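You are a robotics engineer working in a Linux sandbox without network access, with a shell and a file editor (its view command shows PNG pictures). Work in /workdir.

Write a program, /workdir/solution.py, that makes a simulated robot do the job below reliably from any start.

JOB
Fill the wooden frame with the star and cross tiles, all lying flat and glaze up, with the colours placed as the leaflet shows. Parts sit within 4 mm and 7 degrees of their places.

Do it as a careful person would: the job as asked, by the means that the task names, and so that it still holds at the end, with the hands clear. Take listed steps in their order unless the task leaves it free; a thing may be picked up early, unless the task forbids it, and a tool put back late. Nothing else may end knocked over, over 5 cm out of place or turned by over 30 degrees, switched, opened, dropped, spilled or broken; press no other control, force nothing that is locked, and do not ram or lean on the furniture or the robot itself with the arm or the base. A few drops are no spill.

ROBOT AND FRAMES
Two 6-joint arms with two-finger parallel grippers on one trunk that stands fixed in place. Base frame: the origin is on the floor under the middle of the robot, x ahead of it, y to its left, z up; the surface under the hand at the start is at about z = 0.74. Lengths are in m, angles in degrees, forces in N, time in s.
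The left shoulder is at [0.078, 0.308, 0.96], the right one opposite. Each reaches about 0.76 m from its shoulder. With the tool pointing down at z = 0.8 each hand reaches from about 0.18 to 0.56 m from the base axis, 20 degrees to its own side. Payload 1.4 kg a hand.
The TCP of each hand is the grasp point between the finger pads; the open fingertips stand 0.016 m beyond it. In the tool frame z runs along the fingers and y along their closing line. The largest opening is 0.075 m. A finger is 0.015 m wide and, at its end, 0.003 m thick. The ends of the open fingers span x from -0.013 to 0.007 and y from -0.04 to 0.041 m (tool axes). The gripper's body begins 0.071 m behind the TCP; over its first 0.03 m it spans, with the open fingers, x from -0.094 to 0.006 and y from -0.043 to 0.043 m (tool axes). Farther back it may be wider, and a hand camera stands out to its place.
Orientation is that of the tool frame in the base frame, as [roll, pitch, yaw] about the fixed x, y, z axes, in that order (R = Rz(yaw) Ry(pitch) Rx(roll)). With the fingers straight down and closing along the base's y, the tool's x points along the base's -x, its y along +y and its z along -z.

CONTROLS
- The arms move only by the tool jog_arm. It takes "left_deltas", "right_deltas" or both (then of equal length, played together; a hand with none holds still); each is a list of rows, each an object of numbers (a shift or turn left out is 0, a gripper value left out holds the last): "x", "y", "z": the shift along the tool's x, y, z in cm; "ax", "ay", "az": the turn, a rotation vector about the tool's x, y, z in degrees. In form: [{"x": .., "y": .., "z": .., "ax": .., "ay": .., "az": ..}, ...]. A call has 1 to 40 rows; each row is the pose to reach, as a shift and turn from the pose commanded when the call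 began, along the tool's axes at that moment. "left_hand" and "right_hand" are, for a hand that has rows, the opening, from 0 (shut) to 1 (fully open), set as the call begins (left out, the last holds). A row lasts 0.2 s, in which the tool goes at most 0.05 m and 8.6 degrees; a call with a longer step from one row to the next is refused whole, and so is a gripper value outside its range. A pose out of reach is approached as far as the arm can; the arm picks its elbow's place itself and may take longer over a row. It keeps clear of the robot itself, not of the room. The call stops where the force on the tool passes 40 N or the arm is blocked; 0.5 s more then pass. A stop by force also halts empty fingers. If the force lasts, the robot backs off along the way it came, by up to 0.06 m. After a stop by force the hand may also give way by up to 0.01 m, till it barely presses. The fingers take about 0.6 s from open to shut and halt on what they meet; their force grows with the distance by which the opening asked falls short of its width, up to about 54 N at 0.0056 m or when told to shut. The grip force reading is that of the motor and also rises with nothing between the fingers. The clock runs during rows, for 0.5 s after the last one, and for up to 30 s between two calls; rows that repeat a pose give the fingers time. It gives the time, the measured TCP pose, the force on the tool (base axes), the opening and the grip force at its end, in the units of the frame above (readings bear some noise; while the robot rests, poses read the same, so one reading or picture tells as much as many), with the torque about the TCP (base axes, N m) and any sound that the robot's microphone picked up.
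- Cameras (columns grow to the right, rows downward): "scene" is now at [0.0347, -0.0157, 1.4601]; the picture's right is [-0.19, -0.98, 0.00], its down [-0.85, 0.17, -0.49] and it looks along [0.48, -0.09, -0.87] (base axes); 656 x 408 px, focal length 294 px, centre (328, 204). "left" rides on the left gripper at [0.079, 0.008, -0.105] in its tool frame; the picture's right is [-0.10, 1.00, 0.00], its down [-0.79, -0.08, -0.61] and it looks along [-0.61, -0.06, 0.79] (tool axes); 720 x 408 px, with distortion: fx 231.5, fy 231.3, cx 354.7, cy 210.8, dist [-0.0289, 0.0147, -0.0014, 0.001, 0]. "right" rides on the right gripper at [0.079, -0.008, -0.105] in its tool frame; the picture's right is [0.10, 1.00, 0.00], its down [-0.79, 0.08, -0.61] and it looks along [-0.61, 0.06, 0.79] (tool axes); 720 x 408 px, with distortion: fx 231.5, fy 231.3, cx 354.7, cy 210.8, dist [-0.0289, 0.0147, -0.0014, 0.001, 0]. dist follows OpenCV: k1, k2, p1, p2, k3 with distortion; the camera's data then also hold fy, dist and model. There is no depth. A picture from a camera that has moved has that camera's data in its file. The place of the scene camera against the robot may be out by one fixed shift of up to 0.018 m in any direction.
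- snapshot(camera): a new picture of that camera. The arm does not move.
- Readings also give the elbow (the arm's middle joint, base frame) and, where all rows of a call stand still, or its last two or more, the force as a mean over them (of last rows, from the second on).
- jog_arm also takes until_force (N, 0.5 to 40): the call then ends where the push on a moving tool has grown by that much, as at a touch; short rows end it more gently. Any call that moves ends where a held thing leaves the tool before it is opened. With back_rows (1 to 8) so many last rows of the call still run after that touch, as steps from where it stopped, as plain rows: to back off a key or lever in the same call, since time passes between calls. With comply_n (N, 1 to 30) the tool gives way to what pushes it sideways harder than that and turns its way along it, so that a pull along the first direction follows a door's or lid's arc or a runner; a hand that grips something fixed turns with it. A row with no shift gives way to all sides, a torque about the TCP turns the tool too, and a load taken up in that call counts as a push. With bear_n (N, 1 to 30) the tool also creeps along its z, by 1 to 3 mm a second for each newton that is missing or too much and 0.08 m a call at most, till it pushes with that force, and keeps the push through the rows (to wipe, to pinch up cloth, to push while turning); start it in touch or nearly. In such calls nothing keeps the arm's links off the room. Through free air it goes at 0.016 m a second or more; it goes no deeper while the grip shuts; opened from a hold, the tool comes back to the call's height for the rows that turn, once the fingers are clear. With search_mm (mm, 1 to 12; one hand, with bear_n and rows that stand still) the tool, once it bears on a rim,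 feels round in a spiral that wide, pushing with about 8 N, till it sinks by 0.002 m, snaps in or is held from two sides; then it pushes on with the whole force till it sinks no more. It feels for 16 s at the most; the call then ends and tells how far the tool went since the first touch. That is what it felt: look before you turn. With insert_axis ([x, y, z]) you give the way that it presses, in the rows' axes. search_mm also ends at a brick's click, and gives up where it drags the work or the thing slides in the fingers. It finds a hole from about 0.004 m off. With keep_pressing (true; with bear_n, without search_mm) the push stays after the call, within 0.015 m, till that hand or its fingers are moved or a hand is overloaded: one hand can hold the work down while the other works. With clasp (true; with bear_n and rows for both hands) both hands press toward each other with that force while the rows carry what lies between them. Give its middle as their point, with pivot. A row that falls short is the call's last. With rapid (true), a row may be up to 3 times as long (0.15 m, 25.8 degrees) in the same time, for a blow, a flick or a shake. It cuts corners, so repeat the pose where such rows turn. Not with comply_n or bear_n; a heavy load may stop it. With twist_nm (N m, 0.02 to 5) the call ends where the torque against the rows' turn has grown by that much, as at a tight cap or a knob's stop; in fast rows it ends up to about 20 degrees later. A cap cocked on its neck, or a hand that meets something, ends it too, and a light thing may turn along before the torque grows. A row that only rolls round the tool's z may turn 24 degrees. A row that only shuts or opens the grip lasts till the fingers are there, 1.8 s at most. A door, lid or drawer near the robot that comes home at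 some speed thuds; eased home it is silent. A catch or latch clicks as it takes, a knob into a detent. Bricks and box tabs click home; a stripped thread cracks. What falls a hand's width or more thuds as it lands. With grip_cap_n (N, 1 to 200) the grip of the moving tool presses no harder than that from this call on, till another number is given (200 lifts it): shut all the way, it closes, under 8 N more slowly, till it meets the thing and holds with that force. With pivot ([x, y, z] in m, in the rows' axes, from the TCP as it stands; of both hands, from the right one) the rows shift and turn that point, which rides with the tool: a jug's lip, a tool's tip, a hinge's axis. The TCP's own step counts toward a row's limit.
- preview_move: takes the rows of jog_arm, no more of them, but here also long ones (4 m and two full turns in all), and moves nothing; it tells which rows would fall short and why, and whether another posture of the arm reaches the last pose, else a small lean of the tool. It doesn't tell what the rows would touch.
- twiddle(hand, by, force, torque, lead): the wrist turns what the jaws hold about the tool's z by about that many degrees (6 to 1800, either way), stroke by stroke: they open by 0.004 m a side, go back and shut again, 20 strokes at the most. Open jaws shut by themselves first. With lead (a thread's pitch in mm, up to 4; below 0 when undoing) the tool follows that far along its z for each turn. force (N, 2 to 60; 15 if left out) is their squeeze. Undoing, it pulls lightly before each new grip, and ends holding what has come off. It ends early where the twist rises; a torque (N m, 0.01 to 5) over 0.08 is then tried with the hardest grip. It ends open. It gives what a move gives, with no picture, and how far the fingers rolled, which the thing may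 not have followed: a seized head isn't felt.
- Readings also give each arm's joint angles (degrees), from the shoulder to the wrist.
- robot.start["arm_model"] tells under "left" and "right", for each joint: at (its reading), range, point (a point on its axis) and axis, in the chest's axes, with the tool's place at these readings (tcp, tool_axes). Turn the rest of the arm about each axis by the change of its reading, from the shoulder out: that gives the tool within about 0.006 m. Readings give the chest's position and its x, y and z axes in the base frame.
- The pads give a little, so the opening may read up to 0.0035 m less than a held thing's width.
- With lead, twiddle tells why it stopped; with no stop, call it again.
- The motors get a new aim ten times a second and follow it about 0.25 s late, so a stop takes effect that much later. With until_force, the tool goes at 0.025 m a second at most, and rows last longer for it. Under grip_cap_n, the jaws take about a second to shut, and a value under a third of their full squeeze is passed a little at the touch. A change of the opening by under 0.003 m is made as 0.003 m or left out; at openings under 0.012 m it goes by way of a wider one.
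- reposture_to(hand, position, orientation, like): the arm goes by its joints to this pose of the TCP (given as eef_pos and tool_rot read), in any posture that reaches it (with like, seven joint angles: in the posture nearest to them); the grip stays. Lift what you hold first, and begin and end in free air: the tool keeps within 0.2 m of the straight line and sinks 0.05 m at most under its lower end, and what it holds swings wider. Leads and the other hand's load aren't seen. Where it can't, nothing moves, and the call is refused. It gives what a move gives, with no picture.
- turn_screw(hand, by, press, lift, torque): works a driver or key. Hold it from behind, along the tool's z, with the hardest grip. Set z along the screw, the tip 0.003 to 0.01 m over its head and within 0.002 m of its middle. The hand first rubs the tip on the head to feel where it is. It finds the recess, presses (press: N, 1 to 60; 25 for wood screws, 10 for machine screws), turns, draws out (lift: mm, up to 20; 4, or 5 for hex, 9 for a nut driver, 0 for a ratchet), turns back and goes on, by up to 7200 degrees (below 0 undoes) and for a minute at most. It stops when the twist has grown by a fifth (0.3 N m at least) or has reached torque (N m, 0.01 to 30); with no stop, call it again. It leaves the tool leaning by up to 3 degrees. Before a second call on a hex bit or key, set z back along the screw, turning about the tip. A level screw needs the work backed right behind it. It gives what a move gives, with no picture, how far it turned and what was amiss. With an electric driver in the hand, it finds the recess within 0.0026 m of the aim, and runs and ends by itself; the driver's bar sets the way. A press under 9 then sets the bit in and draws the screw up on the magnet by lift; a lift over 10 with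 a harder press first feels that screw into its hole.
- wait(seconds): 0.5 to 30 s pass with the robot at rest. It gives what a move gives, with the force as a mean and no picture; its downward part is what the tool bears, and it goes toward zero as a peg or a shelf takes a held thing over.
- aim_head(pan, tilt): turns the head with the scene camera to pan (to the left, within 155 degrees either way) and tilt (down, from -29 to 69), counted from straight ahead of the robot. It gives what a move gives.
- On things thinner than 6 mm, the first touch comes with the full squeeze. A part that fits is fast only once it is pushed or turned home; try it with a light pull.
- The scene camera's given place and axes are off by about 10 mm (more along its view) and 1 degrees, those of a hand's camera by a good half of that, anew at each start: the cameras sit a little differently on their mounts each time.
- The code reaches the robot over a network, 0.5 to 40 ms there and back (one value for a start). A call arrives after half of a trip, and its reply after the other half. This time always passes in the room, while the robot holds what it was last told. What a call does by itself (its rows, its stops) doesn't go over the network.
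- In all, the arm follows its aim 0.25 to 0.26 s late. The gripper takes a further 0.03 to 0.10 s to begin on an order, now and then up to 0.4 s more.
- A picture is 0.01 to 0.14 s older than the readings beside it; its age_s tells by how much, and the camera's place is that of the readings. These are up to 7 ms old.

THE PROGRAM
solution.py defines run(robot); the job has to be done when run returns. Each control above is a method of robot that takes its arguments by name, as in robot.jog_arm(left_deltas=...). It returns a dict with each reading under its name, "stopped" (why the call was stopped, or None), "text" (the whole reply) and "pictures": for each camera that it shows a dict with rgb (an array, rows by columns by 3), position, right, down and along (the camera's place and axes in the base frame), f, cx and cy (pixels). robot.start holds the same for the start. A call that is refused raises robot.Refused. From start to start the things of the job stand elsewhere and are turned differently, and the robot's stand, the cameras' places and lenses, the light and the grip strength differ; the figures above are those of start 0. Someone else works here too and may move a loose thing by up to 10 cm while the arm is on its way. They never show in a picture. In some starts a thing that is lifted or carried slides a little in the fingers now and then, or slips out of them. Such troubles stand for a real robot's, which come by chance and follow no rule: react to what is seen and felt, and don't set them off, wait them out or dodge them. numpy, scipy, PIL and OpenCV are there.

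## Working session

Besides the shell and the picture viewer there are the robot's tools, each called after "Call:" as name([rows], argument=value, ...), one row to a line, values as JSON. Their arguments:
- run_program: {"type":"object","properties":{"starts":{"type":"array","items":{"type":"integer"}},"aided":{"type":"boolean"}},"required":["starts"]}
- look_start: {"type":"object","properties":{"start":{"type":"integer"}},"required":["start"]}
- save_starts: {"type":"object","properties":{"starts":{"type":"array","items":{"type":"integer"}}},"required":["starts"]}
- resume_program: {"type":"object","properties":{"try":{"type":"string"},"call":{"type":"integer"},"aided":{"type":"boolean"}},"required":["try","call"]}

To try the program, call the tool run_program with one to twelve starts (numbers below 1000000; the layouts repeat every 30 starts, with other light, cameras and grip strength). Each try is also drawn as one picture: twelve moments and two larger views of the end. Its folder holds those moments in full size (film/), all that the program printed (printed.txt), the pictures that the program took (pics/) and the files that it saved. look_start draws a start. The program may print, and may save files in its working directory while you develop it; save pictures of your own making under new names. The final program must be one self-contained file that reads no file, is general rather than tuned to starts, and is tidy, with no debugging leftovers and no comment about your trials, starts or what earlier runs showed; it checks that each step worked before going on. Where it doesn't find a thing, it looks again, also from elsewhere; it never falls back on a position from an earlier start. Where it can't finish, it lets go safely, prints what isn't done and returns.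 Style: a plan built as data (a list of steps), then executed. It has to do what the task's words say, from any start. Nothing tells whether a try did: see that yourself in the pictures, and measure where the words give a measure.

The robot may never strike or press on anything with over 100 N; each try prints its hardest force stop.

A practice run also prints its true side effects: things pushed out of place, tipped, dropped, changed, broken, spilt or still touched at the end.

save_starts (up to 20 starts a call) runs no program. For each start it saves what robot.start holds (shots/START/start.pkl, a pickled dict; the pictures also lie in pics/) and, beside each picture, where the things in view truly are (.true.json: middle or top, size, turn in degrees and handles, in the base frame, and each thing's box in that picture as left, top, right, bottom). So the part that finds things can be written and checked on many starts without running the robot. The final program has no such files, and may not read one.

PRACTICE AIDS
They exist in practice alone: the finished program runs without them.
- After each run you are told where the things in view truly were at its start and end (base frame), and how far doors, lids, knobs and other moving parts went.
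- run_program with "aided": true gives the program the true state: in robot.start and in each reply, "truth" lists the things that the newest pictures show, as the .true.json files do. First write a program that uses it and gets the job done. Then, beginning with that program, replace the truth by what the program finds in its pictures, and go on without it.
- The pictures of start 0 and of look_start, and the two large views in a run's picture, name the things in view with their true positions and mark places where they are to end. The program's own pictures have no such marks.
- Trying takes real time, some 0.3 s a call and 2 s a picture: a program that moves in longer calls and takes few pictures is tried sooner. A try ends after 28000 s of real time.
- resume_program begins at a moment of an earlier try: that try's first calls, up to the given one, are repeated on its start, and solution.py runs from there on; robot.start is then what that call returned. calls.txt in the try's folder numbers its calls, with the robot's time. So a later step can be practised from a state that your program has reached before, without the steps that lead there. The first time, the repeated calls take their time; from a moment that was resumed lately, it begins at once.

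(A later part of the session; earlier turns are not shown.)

```bash
cd /workdir && grep -E "INJECT|ODD|TROUBLE|RESCUE|!!!|GRAB|SHOVE|FALLEN|LOOK|DETOUR|SET DOWN" runs/036_start2/notes.txt | cut -c1-130
```

```text
33 LOOK 420 254 missing 
37 FALLEN ('star', 'white', '(421 247 772.6 -49.8)', 'err [-124.8  -52.8   16.6] tilt 77 true 0')
39 FALLEN None
39 LOOK 420 -346 missing 
43 FALLEN ('half', 'teal', '(527 -415 761.4 -166.3)', 'err [17.0  1.6 -7.7] tilt 52 true 0')
45 FALLEN None
45 LOOK 510 224 missing 
49 FALLEN None
49 LOOK 510 -316 missing 
53 FALLEN None
53 LOOK 390 334 missing 
57 FALLEN None
57 LOOK 390 -426 missing 
61 FALLEN None
61 LOOK 300 480 missing {('half', 'teal'): 1, ('star', 'yellow'): 1}
65 FALLEN None
65 LOOK 430 480 missing {('half', 'teal'): 1, ('star', 'yellow'): 1}
67 FALLEN None
67 LOOK 560 480 missing {('half', 'teal'): 1, ('star', 'yellow'): 1}
69 FALLEN None
69 LOOK 560 300 missing {('half', 'teal'): 1, ('star', 'yellow'): 1}
71 FALLEN None
71 LOOK 430 300 missing {('half', 'teal'): 1, ('star', 'yellow'): 1}
73 FALLEN None
73 LOOK 300 300 missing {('half', 'teal'): 1, ('star', 'yellow'): 1}
75 FALLEN None
75 LOOK 300 100 missing {('half', 'teal'): 1, ('star', 'yellow'): 1}
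83 FALLEN None
83 LOOK 430 100 missing {('half', 'teal'): 1, ('star', 'yellow'): 1}
85 FALLEN None
85 LOOK 560 100 missing {('half', 'teal'): 1}
87 FALLEN ('half', 'teal', '(558 86 769.2 89.1)', 'err [ 45.1 429.6   9.3] tilt 113 true 0')
87 TROUBLE in look_about the place cannot be looked at sc 0.31
87 LOOK 560 -100 missing {('half', 'teal'): 1}
91 FALLEN None
91 LOOK 430 -100 missing {('half', 'teal'): 1}
99 FALLEN None
99 LOOK 300 -100 missing {('half', 'teal'): 1}
107 FALLEN None
107 LOOK 300 -300 missing {('half', 'teal'): 1}
109 FALLEN None
109 LOOK 430 -300 missing {('half', 'teal'): 1}
111 FALLEN None
111 LOOK 560 -300 missing {('half', 'teal'): 1}
113 FALLEN None
113 LOOK 560 -480 missing {('half', 'teal'): 1}
115 FALLEN None
115 LOOK 430 -480 missing {('half', 'teal'): 1}
117 FALLEN None
117 LOOK 300 -480 missing {('half', 'teal'): 1}
119 FALLEN None
119 LOOK 391 -152 missing {('half', 'teal'): 1}
127 FALLEN None
127 LOOK 405 -69 missing {('half', 'teal'): 1}
135 FALLEN None
135 LOOK 419 13 missing {('half', 'teal'): 1}
145 FALLEN None
145 LOOK 302 -136 missing {('half', 'teal'): 1}
155 FALLEN None
155 LOOK 316 -54 missing {('half', 'teal'): 1}
167 FALLEN None
167 LOOK 330 28 missing {('half', 'teal'): 1}
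177 FALLEN None
187 LOOK 420 254 missing {('half', 'teal'): 1}
191 FALLEN None
191 LOOK 420 -346 missing {('half', 'teal'): 1}
195 FALLEN None
195 LOOK 510 224 missing {('half', 'teal'): 1}
199 FALLEN ('half', 'teal', '(479 284 755.9 66.1)', 'err [188.8 549.7   1.2] tilt 39 true 180')
201 FALLEN None
201 LOOK 510 -316 missing {('half', 'teal'): 1}
205 FALLEN None
205 LOOK 390 334 missing {('half', 'teal'): 1}
209 FALLEN None
209 LOOK 390 -426 missing {('half', 'teal'): 1}
213 FALLEN None
213 LOOK 300 480 missing {('half', 'teal'): 1}
217 FALLEN None
217 LOOK 430 480 missing {('half', 'teal'): 1}
219 FALLEN None
219 LOOK 560 480 missing {('half', 'teal'): 1}
221 FALLEN None
221 LOOK 560 300 missing {('half', 'teal'): 1}
223 FALLEN None
223 LOOK 430 300 missing {('half', 'teal'): 1}
225 FALLEN None
225 LOOK 300 300 missing {('half', 'teal'): 1}
227 FALLEN None
227 LOOK 300 100 missing {('half', 'teal'): 1}
235 FALLEN None
235 LOOK 430 100 missing {('half', 'teal'): 1}
237 FALLEN None
237 LOOK 560 100 missing {('half', 'teal'): 1}
239 FALLEN None
239 LOOK 560 -100 missing {('half', 'teal'): 1}
243 FALLEN None
243 LOOK 430 -100 missing {('half', 'teal'): 1}
251 FALLEN None
251 LOOK 300 -100 missing {('half', 'teal'): 1}
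259 FALLEN None
259 LOOK 300 -300 missing {('half', 'teal'): 1}
261 FALLEN None
261 LOOK 430 -300 missing {('half', 'teal'): 1}
263 FALLEN None
263 LOOK 560 -300 missing {('half', 'teal'): 1}
265 FALLEN None
265 LOOK 560 -480 missing {('half', 'teal'): 1}
267 FALLEN None
267 LOOK 430 -480 missing {('half', 'teal'): 1}
269 FALLEN ('half', 'teal', '(431 -483 768.0 110.3)', 'err [-19.0  26.4   2.8] tilt 74 true 0')
271 FALLEN None
271 LOOK 300 -480 missing {('half', 'teal'): 1}
273 FALLEN None
273 LOOK 391 -151 missing {('half', 'teal'): 1}
281 FALLEN None
281 LOOK 405 -69 missing {('half', 'teal'): 1}
289 FALLEN None
289 LOOK 418 13 missing {('half', 'teal'): 1}
299 FALLEN None
299 LOOK 303 -137 missing {('half', 'teal'): 1}
309 FALLEN None
309 LOOK 316 -55 missing {('half', 'teal'): 1}
317 FALLEN None
317 LOOK 329 28 missing {('half', 'teal'): 1}
327 FALLEN None
337 LOOK 420 254 missing {('half', 'teal'): 1}
341 FALLEN None
341 LOOK 420 -346 missing {('half', 'teal'): 1}
345 FALLEN ('half', 'teal', '(428 -337 775.3 -134.3)', 'err [-27.7 -20.1  12.3] tilt 94 true 0')
347 FALLEN None
347 LOOK 510 224 missing {('half', 'teal'): 1}
351 FALLEN ('half', 'teal', '(480 296 762.6 58.8)', 'err [190.9 560.5   6.6] tilt 40 true 180')
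353 FALLEN None
353 LOOK 510 -316 missing {('half', 'teal'): 1}
357 FALLEN None
357 LOOK 390 334 missing {('half', 'teal'): 1}
361 FALLEN None
361 LOOK 390 -426 missing {('half', 'teal'): 1}
365 FALLEN None
365 LOOK 300 480 missing {('half', 'teal'): 1}
369 FALLEN None
369 LOOK 430 480 missing {('half', 'teal'): 1}
371 FALLEN None
371 LOOK 560 480 missing {('half', 'teal'): 1}
373 FALLEN None
373 LOOK 560 300 missing {('half', 'teal'): 1}
375 FALLEN None
375 LOOK 430 300 missing {('half', 'teal'): 1}
377 FALLEN None
377 LOOK 300 300 missing {('half', 'teal'): 1}
379 FALLEN None
379 LOOK 300 100 missing {('half', 'teal'): 1}
387 FALLEN None
387 LOOK 430 100 missing {('half', 'teal'): 1}
389 FALLEN None
389 LOOK 560 100 missing {('half', 'teal'): 1}
391 FALLEN None
391 LOOK 560 -100 missing {('half', 'teal'): 1}
395 FALLEN None
395 LOOK 430 -100 missing {('half', 'teal'): 1}
403 FALLEN None
403 LOOK 300 -100 missing {('half', 'teal'): 1}
415 FALLEN None
415 LOOK 300 -300 missing {('half', 'teal'): 1}
417 FALLEN None
417 LOOK 430 -300 missing {('half', 'teal'): 1}
419 FALLEN None
419 LOOK 560 -300 missing {('half', 'teal'): 1}
421 FALLEN None
421 LOOK 560 -480 missing {('half', 'teal'): 1}
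423 FALLEN None
423 LOOK 430 -480 missing {('half', 'teal'): 1}
425 FALLEN None
425 LOOK 300 -480 missing {('half', 'teal'): 1}
427 FALLEN None
427 LOOK 391 -151 missing {('half', 'teal'): 1}
435 FALLEN None
435 LOOK 405 -69 missing {('half', 'teal'): 1}
443 FALLEN None
443 LOOK 418 14 missing {('half', 'teal'): 1}
453 FALLEN None
453 LOOK 303 -137 missing {('half', 'teal'): 1}
463 FALLEN None
463 LOOK 316 -55 missing {('half', 'teal'): 1}
471 FALLEN None
471 LOOK 329 28 missing {('half', 'teal'): 1}
481 FALLEN None
491 LOOK 420 254 missing {('half', 'teal'): 1}
495 FALLEN None
495 LOOK 420 -346 missing {('half', 'teal'): 1}
499 FALLEN None
499 LOOK 510 224 missing {('half', 'teal'): 1}
503 FALLEN None
503 LOOK 510 -316 missing {('half', 'teal'): 1}
507 FALLEN None
507 LOOK 390 334 missing {('half', 'teal'): 1}
511 FALLEN None
511 LOOK 390 -426 missing {('half', 'teal'): 1}
515 FALLEN None
515 LOOK 300 480 missing {('half', 'teal'): 1}
519 FALLEN None
519 LOOK 430 480 missing {('half', 'teal'): 1}
521 FALLEN None
521 LOOK 560 480 missing {('half', 'teal'): 1}
523 FALLEN None
523 LOOK 560 300 missing {('half', 'teal'): 1}
525 FALLEN None
525 LOOK 430 300 missing {('half', 'teal'): 1}
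527 FALLEN None
527 LOOK 300 300 missing {('half', 'teal'): 1}
529 FALLEN None
529 LOOK 300 100 missing {('half', 'teal'): 1}
537 FALLEN None
537 LOOK 430 100 missing {('half', 'teal'): 1}
539 FALLEN None
539 LOOK 560 100 missing {('half', 'teal'): 1}
541 FALLEN None
541 LOOK 560 -100 missing {('half', 'teal'): 1}
545 FALLEN None
545 LOOK 430 -100 missing {('half', 'teal'): 1}
553 FALLEN None
553 LOOK 300 -100 missing {('half', 'teal'): 1}
561 FALLEN None
561 LOOK 300 -300 missing {('half', 'teal'): 1}
563 FALLEN None
563 LOOK 430 -300 missing {('half', 'teal'): 1}
565 FALLEN None
565 LOOK 560 -300 missing {('half', 'teal'): 1}
567 FALLEN None
567 LOOK 560 -480 missing {('half', 'teal'): 1}
569 FALLEN None
569 LOOK 430 -480 missing {('half', 'teal'): 1}
571 FALLEN None
571 LOOK 300 -480 missing {('half', 'teal'): 1}
573 FALLEN None
573 LOOK 392 -151 missing {('half', 'teal'): 1}
581 FALLEN None
581 LOOK 405 -69 missing {('half', 'teal'): 1}
589 FALLEN None
589 LOOK 418 14 missing {('half', 'teal'): 1}
599 FALLEN None
599 LOOK 303 -137 missing {('half', 'teal'): 1}
609 FALLEN None
609 LOOK 316 -55 missing {('half', 'teal'): 1}
617 FALLEN None
617 LOOK 329 28 missing {('half', 'teal'): 1}
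627 FALLEN None
637 LOOK 420 254 missing {('half', 'teal'): 1}
641 FALLEN None
641 LOOK 420 -346 missing {('half', 'teal'): 1}
645 FALLEN None
645 LOOK 510 224 missing {('half', 'teal'): 1}
649 FALLEN None
649 LOOK 510 -316 missing {('half', 'teal'): 1}
653 FALLEN None
653 LOOK 390 334 missing {('half', 'teal'): 1}
657 FALLEN None
657 LOOK 390 -426 missing {('half', 'teal'): 1}
661 FALLEN None
661 LOOK 300 480 missing {('half', 'teal'): 1}
665 FALLEN None
665 LOOK 430 480 missing {('half', 'teal'): 1}
667 FALLEN None
667 LOOK 560 480 missing {('half', 'teal'): 1}
669 FALLEN None
669 LOOK 560 300 missing {('half', 'teal'): 1}
671 FALLEN None
671 LOOK 430 300 missing {('half', 'teal'): 1}
673 FALLEN None
673 LOOK 300 300 missing {('half', 'teal'): 1}
675 FALLEN None
675 LOOK 300 100 missing {('half', 'teal'): 1}
683 FALLEN None
683 LOOK 430 100 missing {('half', 'teal'): 1}
685 FALLEN None
685 LOOK 560 100 missing {('half', 'teal'): 1}
687 FALLEN None
687 LOOK 560 -100 missing {('half', 'teal'): 1}
691 FALLEN None
691 LOOK 430 -100 missing {('half', 'teal'): 1}
699 FALLEN None
699 LOOK 300 -100 missing {('half', 'teal'): 1}
707 FALLEN None
707 LOOK 300 -300 missing {('half', 'teal'): 1}
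709 FALLEN None
709 LOOK 430 -300 missing {('half', 'teal'): 1}
711 FALLEN None
711 LOOK 560 -300 missing {('half', 'teal'): 1}
713 FALLEN None
713 LOOK 560 -480 missing {('half', 'teal'): 1}
715 FALLEN None
715 LOOK 430 -480 missing {('half', 'teal'): 1}
717 FALLEN None
717 LOOK 300 -480 missing {('half', 'teal'): 1}
719 FALLEN None
719 LOOK 392 -151 missing {('half', 'teal'): 1}
727 FALLEN None
727 LOOK 405 -69 missing {('half', 'teal'): 1}
735 FALLEN None
735 LOOK 417 14 missing {('half', 'teal'): 1}
745 FALLEN None
745 LOOK 303 -137 missing {('half', 'teal'): 1}
755 FALLEN None
755 LOOK 316 -55 missing {('half', 'teal'): 1}
763 FALLEN None
763 LOOK 329 28 missing {('half', 'teal'): 1}
773 FALLEN None
783 LOOK 420 254 missing {('half', 'teal'): 1}
787 FALLEN None
787 LOOK 420 -346 missing {('half', 'teal'): 1}
791 FALLEN ('half', 'teal', '(422 -339 768.6 -114.4)', 'err [-29.4 -24.8   2.5] tilt 79 true 0')
793 FALLEN None
793 LOOK 510 224 missing {('half', 'teal'): 1}
797 FALLEN None
797 LOOK 510 -316 missing {('half', 'teal'): 1}
801 FALLEN None
801 LOOK 390 334 missing {('half', 'teal'): 1}
805 FALLEN None
805 LOOK 390 -426 missing {('half', 'teal'): 1}
809 FALLEN None
809 LOOK 300 480 missing {('half', 'teal'): 1}
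813 FALLEN None
813 LOOK 430 480 missing {('half', 'teal'): 1}
815 FALLEN None
815 LOOK 560 480 missing {('half', 'teal'): 1}
817 FALLEN None
817 LOOK 560 300 missing {('half', 'teal'): 1}
819 FALLEN None
819 LOOK 430 300 missing {('half', 'teal'): 1}
821 FALLEN None
821 LOOK 300 300 missing {('half', 'teal'): 1}
823 FALLEN None
823 LOOK 300 100 missing {('half', 'teal'): 1}
831 FALLEN None
831 LOOK 430 100 missing {('half', 'teal'): 1}
833 FALLEN None
833 LOOK 560 100 missing {('half', 'teal'): 1}
835 FALLEN ('half', 'teal', '(555 88 768.9 81.7)', 'err [ 42.9 431.5   7.3] tilt 106 true 0')
835 TROUBLE in look_about the place cannot be looked at sc 0.31
835 LOOK 560 -100 missing {('half', 'teal'): 1}
839 FALLEN None
839 LOOK 430 -100 missing {('half', 'teal'): 1}
847 FALLEN None
847 LOOK 300 -100 missing {('half', 'teal'): 1}
855 FALLEN None
855 LOOK 300 -300 missing {('half', 'teal'): 1}
857 FALLEN None
857 LOOK 430 -300 missing {('half', 'teal'): 1}
859 FALLEN None
859 LOOK 560 -300 missing {('half', 'teal'): 1}
861 FALLEN None
861 LOOK 560 -480 missing {('half', 'teal'): 1}
863 FALLEN None
863 LOOK 430 -480 missing {('half', 'teal'): 1}
865 FALLEN None
865 LOOK 300 -480 missing {('half', 'teal'): 1}
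867 FALLEN None
867 LOOK 393 -151 missing {('half', 'teal'): 1}
875 FALLEN None
875 LOOK 405 -68 missing {('half', 'teal'): 1}
883 FALLEN None
883 LOOK 417 14 missing {('half', 'teal'): 1}
893 FALLEN None
893 LOOK 304 -138 missing {('half', 'teal'): 1}
903 FALLEN None
903 LOOK 316 -55 missing {('half', 'teal'): 1}
915 FALLEN None
915 LOOK 328 27 missing {('half', 'teal'): 1}
925 FALLEN None
935 LOOK 420 254 missing {('half', 'teal'): 1}
939 FALLEN None
939 LOOK 420 -346 missing {('half', 'teal'): 1}
943 FALLEN ('half', 'teal', '(426 -346 768.3 179.9)', 'err [-24.8 -18.2   2.2] tilt 77 true 0')
945 FALLEN None
945 LOOK 510 224 missing {('half', 'teal'): 1}
949 FALLEN None
949 LOOK 510 -316 missing {('half', 'teal'): 1}
953 FALLEN None
953 LOOK 390 334 missing {('half', 'teal'): 1}
957 FALLEN None
957 LOOK 390 -426 missing {('half', 'teal'): 1}
961 FALLEN None
961 LOOK 300 480 missing {('half', 'teal'): 1}
965 FALLEN None
965 LOOK 430 480 missing {('half', 'teal'): 1}
967 FALLEN None
967 LOOK 560 480 missing {('half', 'teal'): 1}
969 FALLEN None
969 LOOK 560 300 missing {('half', 'teal'): 1}
971 FALLEN None
971 LOOK 430 300 missing {('half', 'teal'): 1}
973 FALLEN None
973 LOOK 300 300 missing {('half', 'teal'): 1}
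975 FALLEN None
975 LOOK 300 100 missing {('half', 'teal'): 1}
983 FALLEN None
983 LOOK 430 100 missing {('half', 'teal'): 1}
985 FALLEN None
985 LOOK 560 100 missing {('half', 'teal'): 1}
987 FALLEN None
987 LOOK 560 -100 missing {('half', 'teal'): 1}
991 FALLEN None
991 LOOK 430 -100 missing {('half', 'teal'): 1}
999 FALLEN None
999 LOOK 300 -100 missing {('half', 'teal'): 1}
1007 FALLEN None
1007 LOOK 300 -300 missing {('half', 'teal'): 1}
1009 FALLEN None
1009 LOOK 430 -300 missing {('half', 'teal'): 1}
1011 FALLEN ('half', 'teal', '(489 -314 769.1 -107.1)', 'err [-19.6  -3.4  15.0] tilt 33 true 0')
1013 FALLEN None
1013 LOOK 560 -300 missing {('half', 'teal'): 1}
1015 FALLEN None
1015 LOOK 560 -480 missing {('half', 'teal'): 1}
1017 FALLEN None
1017 LOOK 430 -480 missing {('half', 'teal'): 1}
1019 FALLEN None
1019 LOOK 300 -480 missing {('half', 'teal'): 1}
1021 FALLEN None
1021 LOOK 392 -151 missing {('half', 'teal'): 1}
1029 FALLEN None
1029 LOOK 405 -69 missing {('half', 'teal'): 1}
1037 FALLEN None
1037 LOOK 417 14 missing {('half', 'teal'): 1}
1047 FALLEN None
1047 LOOK 303 -137 missing {('half', 'teal'): 1}
1057 FALLEN None
1057 LOOK 316 -55 missing {('half', 'teal'): 1}
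1065 FALLEN None
1065 LOOK 329 28 missing {('half', 'teal'): 1}
1075 FALLEN None
1085 LOOK 420 254 missing {('half', 'teal'): 1}
1089 FALLEN None
1089 LOOK 420 -346 missing {('half', 'teal'): 1}
1093 FALLEN None
1093 LOOK 510 224 missing {('half', 'teal'): 1}
1097 FALLEN ('half', 'teal', '(463 309 757.9 -12.9)', 'err [184.4 552.8  -1.0] tilt 17 true 180')
1099 FALLEN None
1099 LOOK 510 -316 missing {('half', 'teal'): 1}
1103 FALLEN None
1103 LOOK 390 334 missing {('half', 'teal'): 1}
1107 FALLEN None
1107 LOOK 390 -426 missing {('half', 'teal'): 1}
1111 FALLEN None
1111 LOOK 300 480 missing {('half', 'teal'): 1}
1115 FALLEN None
1115 LOOK 430 480 missing {('half', 'teal'): 1}
1117 FALLEN None
1117 LOOK 560 480 missing {('half', 'teal'): 1}
1119 FALLEN None
1119 LOOK 560 300 missing {('half', 'teal'): 1}
1121 FALLEN None
1121 LOOK 430 300 missing {('half', 'teal'): 1}
1123 FALLEN None
1123 LOOK 300 300 missing {('half', 'teal'): 1}
1125 FALLEN None
1125 LOOK 300 100 missing {('half', 'teal'): 1}
1137 FALLEN None
1137 LOOK 430 100 missing {('half', 'teal'): 1}
1139 FALLEN None
1139 LOOK 560 100 missing {('half', 'teal'): 1}
1141 FALLEN None
1141 LOOK 560 -100 missing {('half', 'teal'): 1}
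1145 FALLEN None
1145 LOOK 430 -100 missing {('half', 'teal'): 1}
1153 FALLEN None
1153 LOOK 300 -100 missing {('half', 'teal'): 1}
1161 FALLEN None
1161 LOOK 300 -300 missing {('half', 'teal'): 1}
1163 FALLEN None
1163 LOOK 430 -300 missing {('half', 'teal'): 1}
1165 FALLEN None
1165 LOOK 560 -300 missing {('half', 'teal'): 1}
1167 FALLEN None
1167 LOOK 560 -480 missing {('half', 'teal'): 2}
1169 FALLEN None
1169 LOOK 430 -480 missing {('half', 'teal'): 1}
1171 FALLEN None
1171 LOOK 300 -480 missing {('half', 'teal'): 1}
1173 FALLEN None
1173 LOOK 392 -151 missing {('half', 'teal'): 1}
1181 FALLEN None
1181 LOOK 405 -68 missing {('half', 'teal'): 1}
1189 FALLEN None
1189 LOOK 417 14 missing {('half', 'teal'): 1}
1199 FALLEN None
1199 LOOK 303 -138 missing {('half', 'teal'): 1}
1209 FALLEN None
1209 LOOK 316 -55 missing {('half', 'teal'): 1}
1217 FALLEN None
1217 LOOK 328 27 missing {('half', 'teal'): 1}
1227 FALLEN None
1237 LOOK 420 254 missing {('half', 'teal'): 1}
1241 FALLEN None
1241 LOOK 420 -346 missing {('half', 'teal'): 1}
1245 FALLEN None
1245 LOOK 510 224 missing {('half', 'teal'): 1}
1249 FALLEN None
1249 LOOK 510 -316 missing {('half', 'teal'): 1}
1253 FALLEN None
1253 LOOK 390 334 missing {('half', 'teal'): 1}
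1257 FALLEN None
1257 LOOK 390 -426 missing {('half', 'teal'): 1}
1261 FALLEN None
1261 LOOK 300 480 missing {('half', 'teal'): 1}
1265 FALLEN None
1265 LOOK 430 480 missing {('half', 'teal'): 1}
1267 FALLEN None
1267 LOOK 560 480 missing {('half', 'teal'): 1}
1269 FALLEN None
1269 LOOK 560 300 missing {('half', 'teal'): 1}
1271 FALLEN None
1271 LOOK 430 300 missing {('half', 'teal'): 1}
1273 FALLEN None
1273 LOOK 300 300 missing {('half', 'teal'): 1}
1275 FALLEN None
1275 LOOK 300 100 missing {('half', 'teal'): 1}
1283 FALLEN None
1283 LOOK 430 100 missing {('half', 'teal'): 1}
1285 FALLEN None
1285 LOOK 560 100 missing {('half', 'teal'): 1}
1287 FALLEN None
1287 LOOK 560 -100 missing {('half', 'teal'): 1}
1291 FALLEN None
1291 LOOK 430 -100 missing {('half', 'teal'): 1}
1299 FALLEN None
1299 LOOK 300 -100 missing {('half', 'teal'): 1}
1307 FALLEN None
1307 LOOK 300 -300 missing {('half', 'teal'): 1}
1309 FALLEN None
1309 LOOK 430 -300 missing {('half', 'teal'): 1}
1311 FALLEN None
1311 LOOK 560 -300 missing {('half', 'teal'): 1}
1313 FALLEN None
1313 LOOK 560 -480 missing {('half', 'teal'): 1}
1315 FALLEN None
1315 LOOK 430 -480 missing {('half', 'teal'): 1}
1317 FALLEN ('half', 'teal', '(437 -484 770.1 135.4)', 'err [-17.7  21.2   8.2] tilt 96 true 0')
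1319 FALLEN None
1319 LOOK 300 -480 missing {('half', 'teal'): 1}
1321 FALLEN None
1321 LOOK 392 -151 missing {('half', 'teal'): 1}
1329 FALLEN None
1329 LOOK 405 -69 missing {('half', 'teal'): 1}
1337 FALLEN None
1337 LOOK 418 14 missing {('half', 'teal'): 1}
1347 FALLEN None
1347 LOOK 303 -137 missing {('half', 'teal'): 1}
1357 FALLEN None
1357 LOOK 316 -55 missing {('half', 'teal'): 1}
1369 FALLEN None
1369 LOOK 329 28 missing {('half', 'teal'): 1}
1379 FALLEN None
1389 LOOK 420 254 missing {('half', 'teal'): 1}
1393 FALLEN None
1393 LOOK 420 -346 missing {('half', 'teal'): 1}
1397 FALLEN None
1397 LOOK 510 224 missing {('half', 'teal'): 1}
1401 FALLEN None
1401 LOOK 510 -316 missing {('half', 'teal'): 1}
1405 FALLEN None
1405 LOOK 390 334 missing {('half', 'teal'): 1}
1409 FALLEN None
1409 LOOK 390 -426 missing {('half', 'teal'): 1}
1413 FALLEN None
1413 LOOK 300 480 missing {('half', 'teal'): 1}
1417 FALLEN None
1417 LOOK 430 480 missing {('half', 'teal'): 1}
1419 FALLEN None
1419 LOOK 560 480 missing {('half', 'teal'): 1}
1421 FALLEN None
1421 LOOK 560 300 missing {('half', 'teal'): 1}
1423 FALLEN None
1423 LOOK 430 300 missing {('half', 'teal'): 1}
1425 FALLEN None
1425 LOOK 300 300 missing {('half', 'teal'): 1}
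1427 FALLEN None
1427 LOOK 300 100 missing {('half', 'teal'): 1}
1435 FALLEN None
1435 LOOK 430 100 missing {('half', 'teal'): 1}
1437 FALLEN None
1437 LOOK 560 100 missing {('half', 'teal'): 1}
1439 FALLEN None
1439 LOOK 560 -100 missing {('half', 'teal'): 1}
1443 FALLEN None
1443 LOOK 430 -100 missing {('half', 'teal'): 1}
1451 FALLEN None
1451 LOOK 300 -100 missing {('half', 'teal'): 1}
1459 FALLEN None
1459 LOOK 300 -300 missing {('half', 'teal'): 1}
1461 FALLEN None
1461 LOOK 430 -300 missing {('half', 'teal'): 1}
1463 FALLEN None
1463 LOOK 560 -300 missing {('half', 'teal'): 1}
1465 FALLEN None
1465 LOOK 560 -480 missing {('half', 'teal'): 1}
1467 FALLEN None
1467 LOOK 430 -480 missing {('half', 'teal'): 1}
1469 FALLEN None
1469 LOOK 300 -480 missing {('half', 'teal'): 1}
1471 FALLEN None
1471 LOOK 394 -151 missing {('half', 'teal'): 1}
1479 FALLEN None
1479 LOOK 405 -68 missing {('half', 'teal'): 1}
1487 FALLEN None
1487 LOOK 416 15 missing {('half', 'teal'): 1}
1497 FALLEN None
1497 LOOK 304 -138 missing {('half', 'teal'): 1}
1507 FALLEN None
1507 LOOK 316 -56 missing {('half', 'teal'): 1}
1515 FALLEN None
1515 LOOK 327 27 missing {('half', 'teal'): 1}
1525 FALLEN None
1535 LOOK 420 254 missing {('half', 'teal'): 1}
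1539 FALLEN None
1539 LOOK 420 -346 missing {('half', 'teal'): 1}
1543 FALLEN ('half', 'teal', '(430 -338 769.9 -134.6)', 'err [-25.2 -21.1   7.1] tilt 94 true 0')
1545 FALLEN None
1545 LOOK 510 224 missing {('half', 'teal'): 1}
1549 FALLEN None
1549 LOOK 510 -316 missing {('half', 'teal'): 1}
1553 FALLEN None
1553 LOOK 390 334 missing {('half', 'teal'): 1}
1557 FALLEN None
1557 LOOK 390 -426 missing {('half', 'teal'): 1}
1561 FALLEN None
1561 LOOK 300 480 missing {('half', 'teal'): 1}
1565 FALLEN None
1565 LOOK 430 480 missing {('half', 'teal'): 1}
1567 FALLEN None
1567 LOOK 560 480 missing {('half', 'teal'): 1}
1569 FALLEN None
1569 LOOK 560 300 missing {('half', 'teal'): 1}
1571 FALLEN None
1571 LOOK 430 300 missing {('half', 'teal'): 1}
1573 FALLEN None
1573 LOOK 300 300 missing {('half', 'teal'): 1}
1575 FALLEN None
1575 LOOK 300 100 missing {('half', 'teal'): 1}
1583 FALLEN None
1583 LOOK 430 100 missing {('half', 'teal'): 1}
1585 FALLEN None
1585 LOOK 560 100 missing {('half', 'teal'): 1}
1587 FALLEN None
1587 LOOK 560 -100 missing {('half', 'teal'): 1}
1591 FALLEN None
1591 LOOK 430 -100 missing {('half', 'teal'): 1}
1599 FALLEN None
1599 LOOK 300 -100 missing {('half', 'teal'): 1}
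1611 FALLEN None
1611 LOOK 300 -300 missing {('half', 'teal'): 1}
1613 FALLEN ('half', 'teal', '(289 -272 755.4 80.4)', 'err [-1.6 -6.0 13.1] tilt 168 true 180')
1615 FALLEN ('half', 'teal', '(291 -267 742.9 82.4)', 'err [ 1.2 -2.3  3.8] tilt 179 true 180')
1615 RESCUE half teal (291 -267 742.9 82.4) err [ 1.2 -2.3  3.8] tilt 179 true 180
1618 DETOUR 6.6
1621 GRAB right half teal (291 -267 744.2 83.0) tilt -36 w 18 op 38 cost -0.6
1637 SET DOWN (562 -187 739.5 30.0)
1637 ODD [('half cross tile', [0.282, -0.25, 0.748], 180)]
1638 !!! stopped in row 10 (right hand): the held thing left the tool; the commanded pose is now the measured one []
1638 !!! text ['stopped in row 10 (right hand): the held thing left the tool; the commanded pose is now the measured one']
1645 ODD [('half cross tile', [0.282, -0.25, 0.748], 180)]
1645 TROUBLE in rescue a tile had fallen over, and has been turned sc 0.60
```

```bash
cd /workdir && ls && wc -l src/*.py dev/src_v8/*.py && cat build.sh && ls dev | head -100
```

```text
build.sh
dev
pics
runs
shots
solution.py
src
start0
   318 src/a_geometry.py
   275 src/b_vision.py
   260 src/c_arm.py
   166 src/d_plan.py
   741 src/e_job.py
   248 dev/src_v8/a_geometry.py
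   244 dev/src_v8/b_vision.py
   260 dev/src_v8/c_arm.py
   154 dev/src_v8/d_plan.py
   708 dev/src_v8/e_job.py
  3374 total
#!/bin/bash
cd /workdir
if [ "$1" = final ]; then cat src/*.py > solution.py; else cat src/*.py dev/debug.py "$@" > solution.py; fi
python3 -c "import ast;ast.parse(open('solution.py').read())"
a.png
an1.py
an10.py
an11.py
an12.py
an13.py
an14.py
an15.py
an2.py
an3.py
an4.py
an5.py
an6.py
an7.py
an8.py
an9.py
b.png
base.py
crop.py
debug.py
e1.py
e2.py
e3.py
e4.py
final.py
geo1.py
geo2.py
geo3.py
grid.py
judge.pkl
judge2.pkl
kin0.py
kin1.py
laid.pkl
lib.py
looks.py
m0.png
m1.png
m2.png
mk_laid.py
mont.py
n.sh
odd.pkl
odd.py
ov.py
replay.py
s.sh
show.py
solid0.py
src_v1
src_v2
src_v3
src_v4
src_v5
src_v6
src_v7
src_v8
st.py
state.py
sub.py
t1.py
t10.py
t11.py
t12.py
t13.py
t14.py
t15.py
t16.py
t17.py
t18.py
t19.py
t2.py
t20.py
t21.py
t22.py
t3.py
t30.py
t31.py
t32.py
t33.py
t34.py
t35.py
t36.py
t37.py
t38.py
t4.py
t40.py
t41.py
t42.py
t43.py
t44.py
t45.py
t45.txt
t46.py
t47.py
t48.py
t49.py
t5.py
t50.pkl
t50.py
```

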